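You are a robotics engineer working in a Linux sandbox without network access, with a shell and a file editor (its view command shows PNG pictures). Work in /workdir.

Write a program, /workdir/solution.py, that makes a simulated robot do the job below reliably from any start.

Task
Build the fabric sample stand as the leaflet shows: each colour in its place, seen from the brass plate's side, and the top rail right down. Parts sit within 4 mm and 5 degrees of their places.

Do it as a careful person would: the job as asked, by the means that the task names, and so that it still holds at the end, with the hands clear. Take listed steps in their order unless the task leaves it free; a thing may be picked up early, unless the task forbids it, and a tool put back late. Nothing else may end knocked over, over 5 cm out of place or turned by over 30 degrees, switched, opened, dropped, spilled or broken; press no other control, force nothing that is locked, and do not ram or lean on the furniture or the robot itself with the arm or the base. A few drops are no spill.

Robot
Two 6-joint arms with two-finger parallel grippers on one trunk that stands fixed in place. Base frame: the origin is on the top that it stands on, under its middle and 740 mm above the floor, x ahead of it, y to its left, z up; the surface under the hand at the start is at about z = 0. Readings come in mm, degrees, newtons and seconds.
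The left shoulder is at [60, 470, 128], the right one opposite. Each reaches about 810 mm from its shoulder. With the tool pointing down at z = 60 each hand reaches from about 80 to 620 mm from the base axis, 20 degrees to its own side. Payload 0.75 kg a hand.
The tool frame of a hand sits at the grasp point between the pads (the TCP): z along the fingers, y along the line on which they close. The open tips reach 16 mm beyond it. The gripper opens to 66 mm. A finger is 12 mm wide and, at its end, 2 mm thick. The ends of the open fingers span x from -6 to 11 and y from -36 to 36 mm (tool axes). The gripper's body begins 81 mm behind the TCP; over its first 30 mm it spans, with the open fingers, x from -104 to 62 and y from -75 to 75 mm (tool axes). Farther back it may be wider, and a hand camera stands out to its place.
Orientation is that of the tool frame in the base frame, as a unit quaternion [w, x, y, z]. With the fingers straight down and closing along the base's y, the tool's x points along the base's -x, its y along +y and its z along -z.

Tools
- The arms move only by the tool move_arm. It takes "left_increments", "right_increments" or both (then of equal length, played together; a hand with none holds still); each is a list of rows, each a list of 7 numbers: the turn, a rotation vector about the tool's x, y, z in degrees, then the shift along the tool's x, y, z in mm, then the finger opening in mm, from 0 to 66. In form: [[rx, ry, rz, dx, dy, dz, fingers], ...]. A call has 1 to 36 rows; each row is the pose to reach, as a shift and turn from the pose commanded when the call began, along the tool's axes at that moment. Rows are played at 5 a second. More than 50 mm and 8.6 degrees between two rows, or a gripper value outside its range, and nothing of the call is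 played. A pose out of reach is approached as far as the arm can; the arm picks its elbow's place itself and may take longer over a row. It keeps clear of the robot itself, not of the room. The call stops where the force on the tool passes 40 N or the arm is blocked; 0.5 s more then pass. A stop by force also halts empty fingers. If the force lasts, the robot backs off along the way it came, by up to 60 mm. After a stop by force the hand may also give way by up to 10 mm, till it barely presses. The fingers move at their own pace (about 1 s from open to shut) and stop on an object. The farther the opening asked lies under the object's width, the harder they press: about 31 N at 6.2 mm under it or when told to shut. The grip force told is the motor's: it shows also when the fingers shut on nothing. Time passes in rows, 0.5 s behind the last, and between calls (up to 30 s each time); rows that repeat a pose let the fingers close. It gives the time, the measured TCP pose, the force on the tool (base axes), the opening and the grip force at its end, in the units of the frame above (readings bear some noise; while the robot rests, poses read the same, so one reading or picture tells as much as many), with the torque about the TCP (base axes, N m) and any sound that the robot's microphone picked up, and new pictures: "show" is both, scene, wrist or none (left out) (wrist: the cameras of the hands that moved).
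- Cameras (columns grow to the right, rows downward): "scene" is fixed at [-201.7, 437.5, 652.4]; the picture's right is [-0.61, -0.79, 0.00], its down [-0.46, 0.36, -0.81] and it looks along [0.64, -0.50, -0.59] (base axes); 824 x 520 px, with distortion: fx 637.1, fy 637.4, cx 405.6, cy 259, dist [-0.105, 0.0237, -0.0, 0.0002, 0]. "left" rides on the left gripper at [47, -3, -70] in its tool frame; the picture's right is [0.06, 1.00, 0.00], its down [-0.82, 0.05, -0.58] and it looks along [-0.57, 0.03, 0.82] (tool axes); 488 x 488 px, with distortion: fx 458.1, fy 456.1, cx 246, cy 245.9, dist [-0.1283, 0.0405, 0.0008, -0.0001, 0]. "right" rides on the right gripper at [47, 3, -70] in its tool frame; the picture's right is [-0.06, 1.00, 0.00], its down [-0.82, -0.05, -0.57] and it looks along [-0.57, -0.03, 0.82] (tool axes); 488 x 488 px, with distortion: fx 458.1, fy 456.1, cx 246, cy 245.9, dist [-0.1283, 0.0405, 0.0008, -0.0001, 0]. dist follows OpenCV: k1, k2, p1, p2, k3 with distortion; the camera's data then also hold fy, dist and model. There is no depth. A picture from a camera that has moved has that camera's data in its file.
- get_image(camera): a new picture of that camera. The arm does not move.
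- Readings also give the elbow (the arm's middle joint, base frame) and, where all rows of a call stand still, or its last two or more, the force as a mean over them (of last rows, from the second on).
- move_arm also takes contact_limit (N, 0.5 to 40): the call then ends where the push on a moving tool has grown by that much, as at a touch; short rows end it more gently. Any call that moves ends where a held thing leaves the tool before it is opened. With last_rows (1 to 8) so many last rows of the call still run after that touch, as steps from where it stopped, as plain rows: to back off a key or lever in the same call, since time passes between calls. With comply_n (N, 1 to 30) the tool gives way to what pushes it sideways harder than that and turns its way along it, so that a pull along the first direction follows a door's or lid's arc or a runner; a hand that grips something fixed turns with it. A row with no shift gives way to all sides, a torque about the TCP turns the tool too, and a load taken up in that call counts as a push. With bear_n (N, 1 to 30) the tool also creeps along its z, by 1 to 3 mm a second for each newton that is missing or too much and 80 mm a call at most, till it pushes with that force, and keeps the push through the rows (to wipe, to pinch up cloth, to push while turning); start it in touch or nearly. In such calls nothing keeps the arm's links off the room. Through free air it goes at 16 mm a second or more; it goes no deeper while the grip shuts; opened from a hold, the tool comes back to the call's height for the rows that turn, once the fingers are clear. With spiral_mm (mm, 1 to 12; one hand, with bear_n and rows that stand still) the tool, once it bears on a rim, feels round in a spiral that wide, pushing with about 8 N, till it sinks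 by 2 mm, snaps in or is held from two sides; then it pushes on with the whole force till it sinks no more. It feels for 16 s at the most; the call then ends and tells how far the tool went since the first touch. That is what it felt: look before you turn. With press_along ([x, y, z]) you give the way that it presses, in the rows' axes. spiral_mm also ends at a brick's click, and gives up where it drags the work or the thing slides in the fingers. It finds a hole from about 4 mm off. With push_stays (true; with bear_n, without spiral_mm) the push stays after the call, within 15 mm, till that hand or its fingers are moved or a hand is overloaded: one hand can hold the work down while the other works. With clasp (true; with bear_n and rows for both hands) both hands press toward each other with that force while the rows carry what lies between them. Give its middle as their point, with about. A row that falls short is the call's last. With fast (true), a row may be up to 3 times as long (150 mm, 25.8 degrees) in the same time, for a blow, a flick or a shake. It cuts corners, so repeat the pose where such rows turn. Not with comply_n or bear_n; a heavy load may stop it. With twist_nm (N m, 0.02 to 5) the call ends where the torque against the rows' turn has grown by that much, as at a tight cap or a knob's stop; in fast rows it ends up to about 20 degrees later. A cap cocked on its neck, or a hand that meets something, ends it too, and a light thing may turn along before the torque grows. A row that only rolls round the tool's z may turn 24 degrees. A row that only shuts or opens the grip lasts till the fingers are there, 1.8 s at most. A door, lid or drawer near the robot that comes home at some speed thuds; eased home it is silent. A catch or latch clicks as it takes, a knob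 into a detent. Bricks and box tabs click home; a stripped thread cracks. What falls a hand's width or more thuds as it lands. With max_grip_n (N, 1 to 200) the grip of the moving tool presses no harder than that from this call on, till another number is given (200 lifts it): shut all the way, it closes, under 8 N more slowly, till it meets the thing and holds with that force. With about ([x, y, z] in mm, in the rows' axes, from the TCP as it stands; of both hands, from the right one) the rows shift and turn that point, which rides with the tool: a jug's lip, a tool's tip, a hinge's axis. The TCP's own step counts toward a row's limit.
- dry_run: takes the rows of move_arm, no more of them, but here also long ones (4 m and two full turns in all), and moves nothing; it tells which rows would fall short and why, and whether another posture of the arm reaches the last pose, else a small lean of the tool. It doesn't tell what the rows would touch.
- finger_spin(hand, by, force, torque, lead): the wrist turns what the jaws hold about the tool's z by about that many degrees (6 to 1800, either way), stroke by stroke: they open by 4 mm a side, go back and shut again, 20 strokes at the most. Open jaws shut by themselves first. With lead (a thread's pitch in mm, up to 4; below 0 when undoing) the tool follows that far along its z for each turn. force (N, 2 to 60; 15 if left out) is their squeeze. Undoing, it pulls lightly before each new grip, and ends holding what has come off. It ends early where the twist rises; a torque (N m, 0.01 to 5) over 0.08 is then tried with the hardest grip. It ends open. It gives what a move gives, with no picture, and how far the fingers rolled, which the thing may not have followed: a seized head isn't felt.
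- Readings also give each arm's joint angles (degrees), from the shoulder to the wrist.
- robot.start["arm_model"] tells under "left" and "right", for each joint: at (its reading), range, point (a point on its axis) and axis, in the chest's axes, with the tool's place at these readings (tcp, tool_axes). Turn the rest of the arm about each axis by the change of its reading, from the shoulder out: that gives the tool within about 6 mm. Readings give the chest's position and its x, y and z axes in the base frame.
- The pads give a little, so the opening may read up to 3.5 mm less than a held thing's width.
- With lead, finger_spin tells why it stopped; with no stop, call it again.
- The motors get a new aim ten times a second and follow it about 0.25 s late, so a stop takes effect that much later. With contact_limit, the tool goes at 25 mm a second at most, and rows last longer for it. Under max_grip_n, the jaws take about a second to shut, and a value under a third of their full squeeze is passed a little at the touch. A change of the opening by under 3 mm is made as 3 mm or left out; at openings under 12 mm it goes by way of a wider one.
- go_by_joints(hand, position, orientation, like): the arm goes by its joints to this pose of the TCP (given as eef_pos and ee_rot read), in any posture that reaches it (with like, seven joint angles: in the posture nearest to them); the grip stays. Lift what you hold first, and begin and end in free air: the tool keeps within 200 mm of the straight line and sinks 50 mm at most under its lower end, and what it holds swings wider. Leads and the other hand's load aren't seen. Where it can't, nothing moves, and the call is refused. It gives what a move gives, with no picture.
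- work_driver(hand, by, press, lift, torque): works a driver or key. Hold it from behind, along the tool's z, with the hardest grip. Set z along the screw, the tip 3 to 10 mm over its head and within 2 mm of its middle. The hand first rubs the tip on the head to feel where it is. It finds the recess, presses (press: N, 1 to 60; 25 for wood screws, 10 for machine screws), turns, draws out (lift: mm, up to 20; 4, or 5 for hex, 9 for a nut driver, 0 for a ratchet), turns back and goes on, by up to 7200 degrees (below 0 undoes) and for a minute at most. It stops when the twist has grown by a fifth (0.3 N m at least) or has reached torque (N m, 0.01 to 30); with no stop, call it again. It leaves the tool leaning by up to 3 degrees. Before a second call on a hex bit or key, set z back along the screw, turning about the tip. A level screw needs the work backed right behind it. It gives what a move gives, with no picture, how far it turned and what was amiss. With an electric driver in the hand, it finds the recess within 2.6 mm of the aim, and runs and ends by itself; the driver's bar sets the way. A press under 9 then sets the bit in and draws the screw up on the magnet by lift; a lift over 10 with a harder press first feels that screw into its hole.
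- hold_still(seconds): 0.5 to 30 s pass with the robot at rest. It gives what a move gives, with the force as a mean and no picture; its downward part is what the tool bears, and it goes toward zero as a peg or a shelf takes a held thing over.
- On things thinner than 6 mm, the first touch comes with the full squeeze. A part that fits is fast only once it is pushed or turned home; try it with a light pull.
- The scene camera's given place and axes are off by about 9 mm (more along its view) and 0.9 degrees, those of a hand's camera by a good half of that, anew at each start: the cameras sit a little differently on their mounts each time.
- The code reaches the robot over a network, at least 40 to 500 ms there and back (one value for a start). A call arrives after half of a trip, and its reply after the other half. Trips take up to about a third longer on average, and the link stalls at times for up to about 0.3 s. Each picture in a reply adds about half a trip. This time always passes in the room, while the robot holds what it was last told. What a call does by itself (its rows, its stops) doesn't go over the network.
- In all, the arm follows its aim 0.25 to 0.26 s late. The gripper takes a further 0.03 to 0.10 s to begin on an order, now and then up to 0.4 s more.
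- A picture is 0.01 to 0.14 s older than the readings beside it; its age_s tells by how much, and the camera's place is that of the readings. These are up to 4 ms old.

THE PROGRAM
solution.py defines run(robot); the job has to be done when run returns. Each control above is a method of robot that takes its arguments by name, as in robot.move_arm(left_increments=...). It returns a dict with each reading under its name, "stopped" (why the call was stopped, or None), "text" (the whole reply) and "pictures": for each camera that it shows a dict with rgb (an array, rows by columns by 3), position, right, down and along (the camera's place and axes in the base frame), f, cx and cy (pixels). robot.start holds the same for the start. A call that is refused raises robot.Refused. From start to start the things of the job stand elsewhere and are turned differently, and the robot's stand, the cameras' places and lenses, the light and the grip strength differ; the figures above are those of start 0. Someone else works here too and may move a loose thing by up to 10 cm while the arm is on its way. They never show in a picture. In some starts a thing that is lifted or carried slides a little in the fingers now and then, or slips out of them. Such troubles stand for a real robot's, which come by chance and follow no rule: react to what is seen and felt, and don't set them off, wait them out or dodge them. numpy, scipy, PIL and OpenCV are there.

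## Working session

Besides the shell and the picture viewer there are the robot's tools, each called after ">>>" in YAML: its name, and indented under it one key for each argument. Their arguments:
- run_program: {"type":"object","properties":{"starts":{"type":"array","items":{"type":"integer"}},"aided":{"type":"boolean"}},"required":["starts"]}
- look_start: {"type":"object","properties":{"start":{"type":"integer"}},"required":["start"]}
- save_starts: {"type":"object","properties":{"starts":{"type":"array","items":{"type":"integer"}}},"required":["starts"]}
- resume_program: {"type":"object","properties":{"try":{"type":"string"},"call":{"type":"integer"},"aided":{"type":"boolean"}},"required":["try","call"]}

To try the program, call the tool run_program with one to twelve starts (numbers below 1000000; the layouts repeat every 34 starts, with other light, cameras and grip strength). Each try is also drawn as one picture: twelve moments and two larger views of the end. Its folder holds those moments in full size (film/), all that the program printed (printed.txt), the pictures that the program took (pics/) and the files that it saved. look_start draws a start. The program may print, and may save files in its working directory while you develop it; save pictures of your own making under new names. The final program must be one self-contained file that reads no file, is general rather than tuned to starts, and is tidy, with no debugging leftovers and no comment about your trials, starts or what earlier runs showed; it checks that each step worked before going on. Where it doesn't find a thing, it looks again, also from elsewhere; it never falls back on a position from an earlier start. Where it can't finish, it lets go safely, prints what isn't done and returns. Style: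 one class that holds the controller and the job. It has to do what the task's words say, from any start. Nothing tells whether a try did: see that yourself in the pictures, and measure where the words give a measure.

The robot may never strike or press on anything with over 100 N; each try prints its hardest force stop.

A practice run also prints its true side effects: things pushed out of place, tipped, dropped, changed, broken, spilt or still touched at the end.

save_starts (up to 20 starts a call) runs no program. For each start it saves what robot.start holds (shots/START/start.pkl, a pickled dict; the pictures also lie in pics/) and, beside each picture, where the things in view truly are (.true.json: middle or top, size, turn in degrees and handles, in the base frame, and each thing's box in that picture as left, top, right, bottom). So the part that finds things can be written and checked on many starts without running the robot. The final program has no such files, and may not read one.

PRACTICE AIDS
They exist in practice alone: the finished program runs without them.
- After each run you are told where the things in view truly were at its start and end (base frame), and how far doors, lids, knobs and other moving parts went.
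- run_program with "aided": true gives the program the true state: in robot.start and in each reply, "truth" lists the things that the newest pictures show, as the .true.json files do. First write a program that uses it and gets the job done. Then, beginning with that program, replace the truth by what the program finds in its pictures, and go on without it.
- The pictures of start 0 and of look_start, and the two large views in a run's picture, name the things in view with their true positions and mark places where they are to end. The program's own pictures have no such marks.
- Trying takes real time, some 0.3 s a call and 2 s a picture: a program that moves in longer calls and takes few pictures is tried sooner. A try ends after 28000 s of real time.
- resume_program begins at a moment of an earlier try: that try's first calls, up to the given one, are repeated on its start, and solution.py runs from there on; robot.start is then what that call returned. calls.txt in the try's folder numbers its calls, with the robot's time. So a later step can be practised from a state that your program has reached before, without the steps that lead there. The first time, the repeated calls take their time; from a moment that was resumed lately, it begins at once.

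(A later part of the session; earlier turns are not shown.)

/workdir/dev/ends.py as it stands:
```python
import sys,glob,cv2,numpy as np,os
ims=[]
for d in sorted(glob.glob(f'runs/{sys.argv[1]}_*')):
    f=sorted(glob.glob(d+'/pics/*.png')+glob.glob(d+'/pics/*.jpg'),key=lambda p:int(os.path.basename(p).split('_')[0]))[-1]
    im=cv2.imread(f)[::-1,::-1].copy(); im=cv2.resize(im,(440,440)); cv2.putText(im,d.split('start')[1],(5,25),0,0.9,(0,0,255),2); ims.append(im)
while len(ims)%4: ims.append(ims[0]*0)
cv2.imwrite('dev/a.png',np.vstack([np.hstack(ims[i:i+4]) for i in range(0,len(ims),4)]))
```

>>> run_program:
  starts: [324,325,326,327,328,329,330,331,332,333,334,335]

```text
start 324: the program ran to its end; ended at 1446 s after 550 calls; force stops 0; side effects: none; picture: runs/051_start324/film.png
truly, at the start (base frame, mm): grooved post middle [471.0, 331.0, 81.0], turned -89.0 degrees; grooved post middle [473.0, 283.0, 81.0], turned -89.0 degrees; grooved post middle [474.0, 235.0, 81.0], turned -89.0 degrees; grooved post middle [475.0, 187.0, 81.0], turned -89.0 degrees; grooved post middle [476.0, 139.0, 81.0], turned -89.0 degrees; fabric tile middle [275.0, -366.0, 34.0], turned -83.0 degrees; fabric tile middle [260.0, 209.0, 34.0], turned -79.0 degrees; fabric tile middle [166.0, 190.0, 34.0], turned -79.0 degrees; fabric tile middle [370.0, -355.0, 34.0], turned -83.0 degrees; fabric tile middle [307.0, 219.0, 34.0], turned -79.0 degrees; fabric tile middle [323.0, -360.0, 34.0], turned -83.0 degrees; fabric tile middle [227.0, -371.0, 34.0], turned -83.0 degrees; fabric tile middle [213.0, 200.0, 34.0], turned -79.0 degrees; top rail middle [462.0, -194.0, 10.0], turned -79.0 degrees; tile holder middle [299.0, -363.0, 10.0],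 turned -83.0 degrees; model vase middle [313.0, 522.0, 19.0], turned -90.0 degrees
truly, at the end (base frame, mm): grooved post middle [335.0, -186.0, 85.0], turned -90.0 degrees; grooved post middle [335.0, -118.0, 85.0], turned -90.0 degrees; grooved post middle [335.0, -50.0, 85.0], turned -90.0 degrees; grooved post middle [335.0, 18.0, 85.0], turned -90.0 degrees; grooved post middle [335.0, 86.0, 85.0], turned -90.0 degrees; fabric tile middle [335.0, 52.0, 62.0], turned -90.0 degrees; fabric tile middle [336.0, -16.0, 62.0], turned -90.0 degrees; fabric tile middle [335.0, -84.0, 62.0], turned -90.0 degrees; fabric tile middle [335.0, -152.0, 62.0], turned -89.0 degrees; fabric tile middle [335.0, 52.0, 119.0], turned -90.0 degrees; fabric tile middle [336.0, -16.0, 119.0], turned -90.0 degrees; fabric tile middle [336.0, -84.0, 119.0], turned -90.0 degrees; fabric tile middle [335.0, -152.0, 119.0], turned -90.0 degrees; top rail middle [336.0, -49.0, 159.0], turned -90.0 degrees; tile holder middle [297.0, -363.0, 10.0], turned -84.0 degrees; tile holder middle [236.0, 204.0, 10.0], turned -79.0 degrees
The stand is built.

start 325: the program ran to its end; ended at 1490 s after 575 calls; force stops 0; side effects: none; picture: runs/051_start325/film.png
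truly, at the start (base frame, mm): grooved post middle [531.0, 317.0, 81.0], turned -106.0 degrees; grooved post middle [518.0, 271.0, 81.0], turned -106.0 degrees; grooved post middle [505.0, 224.0, 81.0], turned -106.0 degrees; grooved post middle [492.0, 178.0, 81.0], turned -106.0 degrees; grooved post middle [479.0, 132.0, 81.0], turned -106.0 degrees; fabric tile middle [286.0, -319.0, 34.0], turned -100.0 degrees; fabric tile middle [282.0, 231.0, 34.0], turned -113.0 degrees; fabric tile middle [194.0, 269.0, 34.0], turned -113.0 degrees; fabric tile middle [381.0, -335.0, 34.0], turned -100.0 degrees; fabric tile middle [326.0, 212.0, 34.0], turned -113.0 degrees; fabric tile middle [333.0, -327.0, 34.0], turned -100.0 degrees; fabric tile middle [239.0, -311.0, 34.0], turned -100.0 degrees; fabric tile middle [238.0, 250.0, 34.0], turned -113.0 degrees; top rail middle [458.0, -359.0, 10.0], turned 89.0 degrees; tile holder middle [310.0, -323.0, 10.0], turned -100.0 degrees; tile holder middle [260.0, 240.0, 10.0], turned -113.0 degrees
truly, at the end (base frame, mm): grooved post middle [335.0, -186.0, 85.0], turned -90.0 degrees; grooved post middle [335.0, -118.0, 85.0], turned -90.0 degrees; grooved post middle [335.0, -50.0, 85.0], turned -90.0 degrees; grooved post middle [335.0, 18.0, 85.0], turned -90.0 degrees; grooved post middle [335.0, 86.0, 85.0], turned -90.0 degrees; fabric tile middle [334.0, 52.0, 62.0], turned -90.0 degrees; fabric tile middle [335.0, -16.0, 62.0], turned -90.0 degrees; fabric tile middle [335.0, -83.0, 62.0], turned -90.0 degrees; fabric tile middle [335.0, -152.0, 62.0], turned -90.0 degrees; fabric tile middle [334.0, 52.0, 119.0], turned -90.0 degrees; fabric tile middle [335.0, -15.0, 119.0], turned -90.0 degrees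; fabric tile middle [335.0, -83.0, 119.0], turned -90.0 degrees; fabric tile middle [336.0, -151.0, 119.0], turned -90.0 degrees; top rail middle [335.0, -49.0, 159.0], turned 90.0 degrees; tile holder middle [309.0, -323.0, 10.0], turned -100.0 degrees; model vase middle [313.0, 522.0, 19.0], turned -90.0 degrees
The stand is built.

start 326: the program ran to its end; ended at 1515 s after 608 calls; force stops 0; side effects: none; picture: runs/051_start326/film.png
truly, at the start (base frame, mm): grooved post middle [478.0, 319.0, 81.0], turned -71.0 degrees; grooved post middle [494.0, 273.0, 81.0], turned -71.0 degrees; grooved post middle [510.0, 228.0, 81.0], turned -71.0 degrees; grooved post middle [526.0, 183.0, 81.0], turned -71.0 degrees; grooved post middle [542.0, 137.0, 81.0], turned -71.0 degrees; fabric tile middle [261.0, -349.0, 34.0], turned -114.0 degrees; fabric tile middle [234.0, 250.0, 34.0], turned -78.0 degrees; fabric tile middle [140.0, 231.0, 34.0], turned -78.0 degrees; fabric tile middle [349.0, -388.0, 34.0], turned -114.0 degrees; fabric tile middle [281.0, 260.0, 34.0], turned -78.0 degrees; fabric tile middle [305.0, -368.0, 34.0], turned -114.0 degrees; fabric tile middle [218.0, -329.0, 34.0], turned -114.0 degrees; fabric tile middle [187.0, 241.0, 34.0], turned -78.0 degrees; top rail middle [460.0, -281.0, 10.0], turned -91.0 degrees; tile holder middle [283.0, -358.0, 10.0], turned -114.0 degrees; model vase middle [313.0, 522.0, 19.0], turned -90.0 degrees
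truly, at the end (base frame, mm): grooved post middle [335.0, -186.0, 85.0], turned -90.0 degrees; grooved post middle [335.0, -118.0, 85.0], turned -90.0 degrees; grooved post middle [335.0, -50.0, 85.0], turned -90.0 degrees; grooved post middle [335.0, 18.0, 85.0], turned -90.0 degrees; grooved post middle [335.0, 86.0, 85.0], turned -90.0 degrees; fabric tile middle [336.0, 52.0, 62.0], turned -90.0 degrees; fabric tile middle [335.0, -16.0, 62.0], turned -90.0 degrees; fabric tile middle [335.0, -83.0, 62.0], turned -90.0 degrees; fabric tile middle [336.0, -151.0, 62.0], turned -90.0 degrees; fabric tile middle [336.0, 52.0, 119.0], turned -90.0 degrees; fabric tile middle [335.0, -15.0, 119.0], turned -90.0 degrees; fabric tile middle [335.0, -83.0, 119.0], turned -90.0 degrees; fabric tile middle [336.0, -151.0, 119.0], turned -90.0 degrees; top rail middle [336.0, -50.0, 159.0], turned -90.0 degrees; tile holder middle [282.0, -358.0, 10.0], turned -114.0 degrees; tile holder middle [210.0, 245.0, 10.0], turned -78.0 degrees
The stand is built.

start 327: the program ran to its end; ended at 1511 s after 537 calls; force stops 0; side effects: none; picture: runs/051_start327/film.png
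truly, at the start (base frame, mm): grooved post middle [529.0, 385.0, 81.0], turned -107.0 degrees; grooved post middle [515.0, 339.0, 81.0], turned -107.0 degrees; grooved post middle [501.0, 293.0, 81.0], turned -107.0 degrees; grooved post middle [487.0, 247.0, 81.0], turned -107.0 degrees; grooved post middle [473.0, 202.0, 81.0], turned -107.0 degrees; fabric tile middle [292.0, -255.0, 34.0], turned -88.0 degrees; fabric tile middle [316.0, 249.0, 34.0], turned -96.0 degrees; fabric tile middle [221.0, 260.0, 34.0], turned -96.0 degrees; fabric tile middle [388.0, -252.0, 34.0], turned -88.0 degrees; fabric tile middle [364.0, 244.0, 34.0], turned -96.0 degrees; fabric tile middle [340.0, -254.0, 34.0], turned -88.0 degrees; fabric tile middle [244.0, -256.0, 34.0], turned -88.0 degrees; fabric tile middle [268.0, 255.0, 34.0], turned -96.0 degrees; top rail middle [474.0, -152.0, 10.0], turned -87.0 degrees; tile holder middle [316.0, -254.0, 10.0], turned -88.0 degrees; tile holder middle [292.0, 252.0, 10.0], turned -96.0 degrees
truly, at the end (base frame, mm): grooved post middle [335.0, -136.0, 85.0], turned -90.0 degrees; grooved post middle [335.0, -68.0, 85.0], turned -90.0 degrees; grooved post middle [335.0, 0.0, 85.0], turned -90.0 degrees; grooved post middle [335.0, 68.0, 85.0], turned -90.0 degrees; grooved post middle [335.0, 136.0, 85.0], turned -90.0 degrees; fabric tile middle [335.0, 103.0, 62.0], turned -90.0 degrees; fabric tile middle [336.0, 34.0, 62.0], turned -90.0 degrees; fabric tile middle [335.0, -34.0, 62.0], turned -90.0 degrees; fabric tile middle [335.0, -102.0, 62.0], turned -90.0 degrees; fabric tile middle [336.0, 103.0, 119.0], turned -90.0 degrees; fabric tile middle [336.0, 35.0, 119.0], turned -89.0 degrees; fabric tile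 middle [336.0, -33.0, 119.0], turned -91.0 degrees; fabric tile middle [335.0, -101.0, 119.0], turned -90.0 degrees; top rail middle [336.0, 2.0, 159.0], turned -90.0 degrees; tile holder middle [292.0, 252.0, 10.0], turned -96.0 degrees; tile holder middle [317.0, -254.0, 10.0], turned -88.0 degrees
The stand is built.

start 328: the program ran to its end; ended at 1636 s after 541 calls; force stops 0; side effects: none; picture: runs/051_start328/film.png
truly, at the start (base frame, mm): grooved post middle [515.0, 341.0, 81.0], turned -93.0 degrees; grooved post middle [513.0, 293.0, 81.0], turned -93.0 degrees; grooved post middle [511.0, 245.0, 81.0], turned -93.0 degrees; grooved post middle [509.0, 197.0, 81.0], turned -93.0 degrees; grooved post middle [507.0, 149.0, 81.0], turned -93.0 degrees; fabric tile middle [180.0, -293.0, 34.0], turned -86.0 degrees; fabric tile middle [231.0, 239.0, 34.0], turned -63.0 degrees; fabric tile middle [145.0, 195.0, 34.0], turned -63.0 degrees; fabric tile middle [276.0, -286.0, 34.0], turned -86.0 degrees; fabric tile middle [273.0, 261.0, 34.0], turned -63.0 degrees; fabric tile middle [228.0, -289.0, 34.0], turned -86.0 degrees; fabric tile middle [132.0, -297.0, 34.0], turned -86.0 degrees; fabric tile middle [188.0, 217.0, 34.0], turned -63.0 degrees; top rail middle [449.0, -245.0, 10.0], turned -97.0 degrees; model vase middle [313.0, 522.0, 19.0], turned -90.0 degrees; tile holder middle [204.0, -291.0, 10.0], turned -86.0 degrees
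truly, at the end (base frame, mm): grooved post middle [335.0, -186.0, 85.0], turned -90.0 degrees; grooved post middle [335.0, -118.0, 85.0], turned -90.0 degrees; grooved post middle [335.0, -50.0, 85.0], turned -90.0 degrees; grooved post middle [335.0, 18.0, 85.0], turned -90.0 degrees; grooved post middle [335.0, 86.0, 85.0], turned -90.0 degrees; fabric tile middle [335.0, 52.0, 62.0], turned -90.0 degrees; fabric tile middle [335.0, -16.0, 62.0], turned -90.0 degrees; fabric tile middle [335.0, -84.0, 62.0], turned -90.0 degrees; fabric tile middle [335.0, -152.0, 62.0], turned -90.0 degrees; fabric tile middle [335.0, 53.0, 119.0], turned -90.0 degrees; fabric tile middle [335.0, -15.0, 119.0], turned -90.0 degrees; fabric tile middle [334.0, -83.0, 119.0], turned -90.0 degrees; fabric tile middle [335.0, -152.0, 119.0], turned -90.0 degrees; top rail middle [335.0, -49.0, 159.0], turned -90.0 degrees; tile holder middle [203.0, -291.0, 10.0], turned -86.0 degrees; model vase middle [313.0, 522.0, 19.0], turned -90.0 degrees
The stand is built.

start 329: the program ran to its end; ended at 1654 s after 633 calls; force stops 0; side effects: none; picture: runs/051_start329/film.png
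truly, at the start (base frame, mm): grooved post middle [503.0, 318.0, 81.0], turned -77.0 degrees; grooved post middle [514.0, 271.0, 81.0], turned -77.0 degrees; grooved post middle [525.0, 224.0, 81.0], turned -77.0 degrees; grooved post middle [535.0, 177.0, 81.0], turned -77.0 degrees; grooved post middle [546.0, 131.0, 81.0], turned -77.0 degrees; fabric tile middle [253.0, -353.0, 34.0], turned -100.0 degrees; fabric tile middle [372.0, 208.0, 34.0], turned -84.0 degrees; fabric tile middle [276.0, 197.0, 34.0], turned -84.0 degrees; fabric tile middle [348.0, -370.0, 34.0], turned -100.0 degrees; fabric tile middle [419.0, 213.0, 34.0], turned -84.0 degrees; fabric tile middle [300.0, -362.0, 34.0], turned -100.0 degrees; fabric tile middle [206.0, -344.0, 34.0], turned -100.0 degrees; fabric tile middle [324.0, 203.0, 34.0], turned -84.0 degrees; top rail middle [439.0, -301.0, 10.0], turned 94.0 degrees; model drawer middle [390.0, 513.0, 10.0], turned -90.0 degrees; model window middle [467.0, 625.0, 76.0], turned -90.0 degrees
truly, at the end (base frame, mm): grooved post middle [335.0, -186.0, 85.0], turned -90.0 degrees; grooved post middle [335.0, -118.0, 85.0], turned -90.0 degrees; grooved post middle [335.0, -50.0, 85.0], turned -90.0 degrees; grooved post middle [335.0, 18.0, 85.0], turned -90.0 degrees; grooved post middle [335.0, 86.0, 85.0], turned -90.0 degrees; fabric tile middle [335.0, 52.0, 62.0], turned -91.0 degrees; fabric tile middle [335.0, -16.0, 62.0], turned -90.0 degrees; fabric tile middle [335.0, -84.0, 62.0], turned -90.0 degrees; fabric tile middle [336.0, -152.0, 62.0], turned -90.0 degrees; fabric tile middle [335.0, 52.0, 119.0], turned -91.0 degrees; fabric tile middle [335.0, -15.0, 119.0], turned -90.0 degrees; fabric tile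 middle [335.0, -83.0, 119.0], turned -90.0 degrees; fabric tile middle [335.0, -151.0, 119.0], turned -90.0 degrees; top rail middle [335.0, -49.0, 159.0], turned 90.0 degrees; tile holder middle [275.0, -357.0, 10.0], turned -100.0 degrees; model drawer middle [390.0, 513.0, 10.0], turned -90.0 degrees
The stand is built.

start 330: the program ran to its end; ended at 1497 s after 572 calls; force stops 0; side effects: none; picture: runs/051_start330/film.png
truly, at the start (base frame, mm): grooved post middle [453.0, 373.0, 81.0], turned -74.0 degrees; grooved post middle [466.0, 327.0, 81.0], turned -74.0 degrees; grooved post middle [479.0, 281.0, 81.0], turned -74.0 degrees; grooved post middle [493.0, 235.0, 81.0], turned -74.0 degrees; grooved post middle [506.0, 189.0, 81.0], turned -74.0 degrees; fabric tile middle [243.0, -290.0, 34.0], turned -118.0 degrees; fabric tile middle [277.0, 236.0, 34.0], turned -88.0 degrees; fabric tile middle [181.0, 232.0, 34.0], turned -88.0 degrees; fabric tile middle [327.0, -335.0, 34.0], turned -118.0 degrees; fabric tile middle [325.0, 238.0, 34.0], turned -88.0 degrees; fabric tile middle [285.0, -313.0, 34.0], turned -118.0 degrees; fabric tile middle [201.0, -267.0, 34.0], turned -118.0 degrees; fabric tile middle [229.0, 234.0, 34.0], turned -88.0 degrees; top rail middle [422.0, -154.0, 10.0], turned 93.0 degrees; model drawer middle [340.0, 563.0, 10.0], turned -90.0 degrees; tile holder middle [264.0, -301.0, 10.0], turned -118.0 degrees
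truly, at the end (base frame, mm): grooved post middle [285.0, -136.0, 85.0], turned -90.0 degrees; grooved post middle [285.0, -68.0, 85.0], turned -90.0 degrees; grooved post middle [285.0, 0.0, 85.0], turned -90.0 degrees; grooved post middle [285.0, 68.0, 85.0], turned -90.0 degrees; grooved post middle [285.0, 136.0, 85.0], turned -90.0 degrees; fabric tile middle [285.0, 102.0, 62.0], turned -91.0 degrees; fabric tile middle [285.0, 34.0, 62.0], turned -90.0 degrees; fabric tile middle [285.0, -34.0, 62.0], turned -91.0 degrees; fabric tile middle [285.0, -102.0, 62.0], turned -90.0 degrees; fabric tile middle [285.0, 102.0, 119.0], turned -90.0 degrees; fabric tile middle [284.0, 35.0, 119.0], turned -90.0 degrees; fabric tile middle [284.0, -33.0, 119.0], turned -90.0 degrees; fabric tile middle [285.0, -101.0, 119.0], turned -89.0 degrees; top rail middle [285.0, 1.0, 159.0], turned 90.0 degrees; tile holder middle [264.0, -301.0, 10.0], turned -118.0 degrees; tile holder middle [253.0, 235.0, 10.0], turned -88.0 degrees
The stand is built.

start 331: the program ran to its end; ended at 1472 s after 532 calls; force stops 0; side effects: none; picture: runs/051_start331/film.png
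truly, at the start (base frame, mm): grooved post middle [482.0, 330.0, 81.0], turned -92.0 degrees; grooved post middle [480.0, 282.0, 81.0], turned -92.0 degrees; grooved post middle [478.0, 234.0, 81.0], turned -92.0 degrees; grooved post middle [477.0, 186.0, 81.0], turned -92.0 degrees; grooved post middle [475.0, 138.0, 81.0], turned -92.0 degrees; fabric tile middle [325.0, -349.0, 34.0], turned -85.0 degrees; fabric tile middle [245.0, 217.0, 34.0], turned -105.0 degrees; fabric tile middle [152.0, 241.0, 34.0], turned -105.0 degrees; fabric tile middle [420.0, -340.0, 34.0], turned -85.0 degrees; fabric tile middle [291.0, 204.0, 34.0], turned -105.0 degrees; fabric tile middle [373.0, -344.0, 34.0], turned -85.0 degrees; fabric tile middle [277.0, -353.0, 34.0], turned -85.0 degrees; fabric tile middle [198.0, 229.0, 34.0], turned -105.0 degrees; top rail middle [481.0, -221.0, 10.0], turned -90.0 degrees; tile holder middle [349.0, -347.0, 10.0], turned -85.0 degrees; model vase middle [313.0, 522.0, 19.0], turned -90.0 degrees
truly, at the end (base frame, mm): grooved post middle [335.0, -186.0, 85.0], turned -90.0 degrees; grooved post middle [335.0, -118.0, 85.0], turned -90.0 degrees; grooved post middle [335.0, -50.0, 85.0], turned -90.0 degrees; grooved post middle [335.0, 18.0, 85.0], turned -90.0 degrees; grooved post middle [335.0, 86.0, 85.0], turned -90.0 degrees; fabric tile middle [335.0, 52.0, 62.0], turned -90.0 degrees; fabric tile middle [335.0, -16.0, 62.0], turned -90.0 degrees; fabric tile middle [335.0, -84.0, 62.0], turned -89.0 degrees; fabric tile middle [335.0, -152.0, 62.0], turned -90.0 degrees; fabric tile middle [335.0, 52.0, 119.0], turned -90.0 degrees; fabric tile middle [335.0, -15.0, 119.0], turned -90.0 degrees; fabric tile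 middle [335.0, -84.0, 119.0], turned -89.0 degrees; fabric tile middle [335.0, -152.0, 119.0], turned -91.0 degrees; top rail middle [335.0, -49.0, 159.0], turned -90.0 degrees; tile holder middle [351.0, -346.0, 10.0], turned -85.0 degrees; model vase middle [313.0, 522.0, 19.0], turned -90.0 degrees
The stand is built.

start 332: the program ran to its end; ended at 1737 s after 652 calls; force stops 0; side effects: none; picture: runs/051_start332/film.png
truly, at the start (base frame, mm): grooved post middle [479.0, 360.0, 81.0], turned -92.0 degrees; grooved post middle [477.0, 312.0, 81.0], turned -92.0 degrees; grooved post middle [475.0, 264.0, 81.0], turned -92.0 degrees; grooved post middle [473.0, 216.0, 81.0], turned -92.0 degrees; grooved post middle [471.0, 168.0, 81.0], turned -92.0 degrees; fabric tile middle [132.0, -272.0, 34.0], turned -65.0 degrees; fabric tile middle [181.0, 279.0, 34.0], turned -88.0 degrees; fabric tile middle [85.0, 275.0, 34.0], turned -88.0 degrees; fabric tile middle [219.0, -232.0, 34.0], turned -65.0 degrees; fabric tile middle [229.0, 281.0, 34.0], turned -88.0 degrees; fabric tile middle [175.0, -252.0, 34.0], turned -65.0 degrees; fabric tile middle [88.0, -293.0, 34.0], turned -65.0 degrees; fabric tile middle [133.0, 277.0, 34.0], turned -88.0 degrees; top rail middle [406.0, -115.0, 10.0], turned -96.0 degrees; model vase middle [263.0, 572.0, 19.0], turned -90.0 degrees; tile holder middle [157.0, 278.0, 10.0], turned -88.0 degrees
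truly, at the end (base frame, mm): grooved post middle [285.0, -136.0, 85.0], turned -90.0 degrees; grooved post middle [285.0, -68.0, 85.0], turned -90.0 degrees; grooved post middle [285.0, 0.0, 85.0], turned -90.0 degrees; grooved post middle [285.0, 68.0, 85.0], turned -90.0 degrees; grooved post middle [285.0, 136.0, 85.0], turned -90.0 degrees; fabric tile middle [285.0, 103.0, 62.0], turned -90.0 degrees; fabric tile middle [286.0, 34.0, 62.0], turned -90.0 degrees; fabric tile middle [285.0, -34.0, 62.0], turned -90.0 degrees; fabric tile middle [285.0, -102.0, 62.0], turned -90.0 degrees; fabric tile middle [286.0, 103.0, 119.0], turned -90.0 degrees; fabric tile middle [285.0, 35.0, 119.0], turned -90.0 degrees; fabric tile middle [285.0, -33.0, 119.0], turned -90.0 degrees; fabric tile middle [285.0, -102.0, 119.0], turned -89.0 degrees; top rail middle [285.0, 1.0, 159.0], turned -90.0 degrees; tile holder middle [157.0, 278.0, 10.0], turned -88.0 degrees; tile holder middle [155.0, -261.0, 10.0], turned -65.0 degrees
The stand is built.

start 333: the program ran to its end; ended at 1549 s after 581 calls; force stops 0; side effects: none; picture: runs/051_start333/film.png
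truly, at the start (base frame, mm): grooved post middle [513.0, 359.0, 81.0], turned -101.0 degrees; grooved post middle [504.0, 312.0, 81.0], turned -101.0 degrees; grooved post middle [495.0, 265.0, 81.0], turned -101.0 degrees; grooved post middle [486.0, 217.0, 81.0], turned -101.0 degrees; grooved post middle [477.0, 170.0, 81.0], turned -101.0 degrees; fabric tile middle [352.0, 205.0, 34.0], turned -95.0 degrees; fabric tile middle [257.0, 215.0, 34.0], turned -95.0 degrees; fabric tile middle [313.0, -372.0, 34.0], turned -105.0 degrees; fabric tile middle [400.0, 201.0, 34.0], turned -95.0 degrees; fabric tile middle [267.0, -360.0, 34.0], turned -105.0 degrees; fabric tile middle [174.0, -335.0, 34.0], turned -105.0 degrees; fabric tile middle [304.0, 210.0, 34.0], turned -95.0 degrees; top rail middle [460.0, -236.0, 10.0], turned -92.0 degrees; sample stand base middle [335.0, -50.0, 17.0], turned -90.0 degrees; tile holder middle [328.0, 208.0, 10.0], turned -95.0 degrees; model vase middle [313.0, 522.0, 19.0], turned -90.0 degrees
truly, at the end (base frame, mm): grooved post middle [335.0, -186.0, 85.0], turned -90.0 degrees; grooved post middle [335.0, -118.0, 85.0], turned -90.0 degrees; grooved post middle [335.0, -50.0, 85.0], turned -90.0 degrees; grooved post middle [335.0, 18.0, 85.0], turned -90.0 degrees; grooved post middle [335.0, 86.0, 85.0], turned -90.0 degrees; fabric tile middle [335.0, 52.0, 62.0], turned -90.0 degrees; fabric tile middle [335.0, -16.0, 62.0], turned -90.0 degrees; fabric tile middle [335.0, -83.0, 62.0], turned -90.0 degrees; fabric tile middle [335.0, -151.0, 62.0], turned -90.0 degrees; fabric tile middle [335.0, 52.0, 119.0], turned -90.0 degrees; fabric tile middle [335.0, -16.0, 119.0], turned -90.0 degrees; fabric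 tile middle [336.0, -83.0, 119.0], turned -89.0 degrees; fabric tile middle [336.0, -151.0, 119.0], turned -90.0 degrees; top rail middle [336.0, -48.0, 159.0], turned -90.0 degrees; tile holder middle [242.0, -354.0, 10.0], turned -105.0 degrees; model vase middle [313.0, 522.0, 19.0], turned -90.0 degrees
The stand is built.

start 334: the program ran to its end; ended at 1588 s after 619 calls; force stops 0; side effects: none; picture: runs/051_start334/film.png
truly, at the start (base frame, mm): grooved post middle [475.0, 321.0, 81.0], turned -74.0 degrees; grooved post middle [488.0, 275.0, 81.0], turned -74.0 degrees; grooved post middle [502.0, 229.0, 81.0], turned -74.0 degrees; grooved post middle [515.0, 183.0, 81.0], turned -74.0 degrees; grooved post middle [529.0, 137.0, 81.0], turned -74.0 degrees; fabric tile middle [277.0, -304.0, 34.0], turned -82.0 degrees; fabric tile middle [272.0, 238.0, 34.0], turned -100.0 degrees; fabric tile middle [178.0, 255.0, 34.0], turned -100.0 degrees; fabric tile middle [372.0, -291.0, 34.0], turned -82.0 degrees; fabric tile middle [319.0, 230.0, 34.0], turned -100.0 degrees; fabric tile middle [325.0, -298.0, 34.0], turned -82.0 degrees; fabric tile middle [229.0, -310.0, 34.0], turned -82.0 degrees; fabric tile middle [225.0, 247.0, 34.0], turned -100.0 degrees; top rail middle [446.0, -263.0, 10.0], turned -94.0 degrees; tile holder middle [301.0, -301.0, 10.0], turned -82.0 degrees; model vase middle [313.0, 522.0, 19.0], turned -90.0 degrees
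truly, at the end (base frame, mm): grooved post middle [335.0, -185.0, 85.0], turned -90.0 degrees; grooved post middle [335.0, -118.0, 85.0], turned -90.0 degrees; grooved post middle [335.0, -50.0, 85.0], turned -90.0 degrees; grooved post middle [335.0, 18.0, 85.0], turned -90.0 degrees; grooved post middle [335.0, 86.0, 85.0], turned -90.0 degrees; fabric tile middle [335.0, 52.0, 62.0], turned -89.0 degrees; fabric tile middle [335.0, -16.0, 62.0], turned -90.0 degrees; fabric tile middle [335.0, -83.0, 62.0], turned -90.0 degrees; fabric tile middle [335.0, -152.0, 62.0], turned -90.0 degrees; fabric tile middle [335.0, 52.0, 119.0], turned -90.0 degrees; fabric tile middle [335.0, -15.0, 119.0], turned -90.0 degrees; fabric tile middle [334.0, -83.0, 119.0], turned -90.0 degrees; fabric tile middle [335.0, -151.0, 119.0], turned -90.0 degrees; top rail middle [335.0, -48.0, 159.0], turned -90.0 degrees; tile holder middle [301.0, -301.0, 10.0], turned -82.0 degrees; tile holder middle [250.0, 242.0, 10.0], turned -100.0 degrees
The stand is built.

start 335: the program ran to its end; ended at 1496 s after 526 calls; force stops 0; side effects: none; picture: runs/051_start335/film.png
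truly, at the start (base frame, mm): grooved post middle [460.0, 381.0, 81.0], turned -99.0 degrees; grooved post middle [453.0, 334.0, 81.0], turned -99.0 degrees; grooved post middle [445.0, 286.0, 81.0], turned -99.0 degrees; grooved post middle [438.0, 239.0, 81.0], turned -99.0 degrees; grooved post middle [430.0, 191.0, 81.0], turned -99.0 degrees; fabric tile middle [255.0, -265.0, 34.0], turned -76.0 degrees; fabric tile middle [283.0, 248.0, 34.0], turned -96.0 degrees; fabric tile middle [188.0, 258.0, 34.0], turned -96.0 degrees; fabric tile middle [348.0, -242.0, 34.0], turned -76.0 degrees; fabric tile middle [331.0, 243.0, 34.0], turned -96.0 degrees; fabric tile middle [302.0, -253.0, 34.0], turned -76.0 degrees; fabric tile middle [208.0, -276.0, 34.0], turned -76.0 degrees; fabric tile middle [236.0, 253.0, 34.0], turned -96.0 degrees; top rail middle [425.0, -239.0, 10.0], turned -87.0 degrees; tile holder middle [278.0, -259.0, 10.0], turned -76.0 degrees; post holder middle [445.0, 286.0, 14.0], turned -99.0 degrees
truly, at the end (base frame, mm): grooved post middle [285.0, -136.0, 85.0], turned -90.0 degrees; grooved post middle [285.0, -68.0, 85.0], turned -90.0 degrees; grooved post middle [285.0, 0.0, 85.0], turned -90.0 degrees; grooved post middle [285.0, 68.0, 85.0], turned -90.0 degrees; grooved post middle [285.0, 136.0, 85.0], turned -90.0 degrees; fabric tile middle [285.0, 103.0, 62.0], turned -90.0 degrees; fabric tile middle [285.0, 34.0, 62.0], turned -89.0 degrees; fabric tile middle [285.0, -34.0, 62.0], turned -91.0 degrees; fabric tile middle [285.0, -102.0, 62.0], turned -89.0 degrees; fabric tile middle [285.0, 103.0, 119.0], turned -90.0 degrees; fabric tile middle [286.0, 35.0, 119.0], turned -90.0 degrees; fabric tile middle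 [286.0, -34.0, 119.0], turned -90.0 degrees; fabric tile middle [285.0, -102.0, 119.0], turned -90.0 degrees; top rail middle [285.0, 1.0, 159.0], turned -90.0 degrees; tile holder middle [279.0, -259.0, 10.0], turned -76.0 degrees; tile holder middle [260.0, 251.0, 10.0], turned -96.0 degrees
The stand is built.
```

```bash
cd /workdir && cmp solution.py dev/final_051.py && echo same && python3 dev/ends.py 051 && ls -la dev/a.png && wc -l solution.py
```

```text
same
-rw-r--r-- 1 agent agent 3419210 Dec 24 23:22 dev/a.png
1393 solution.py
```

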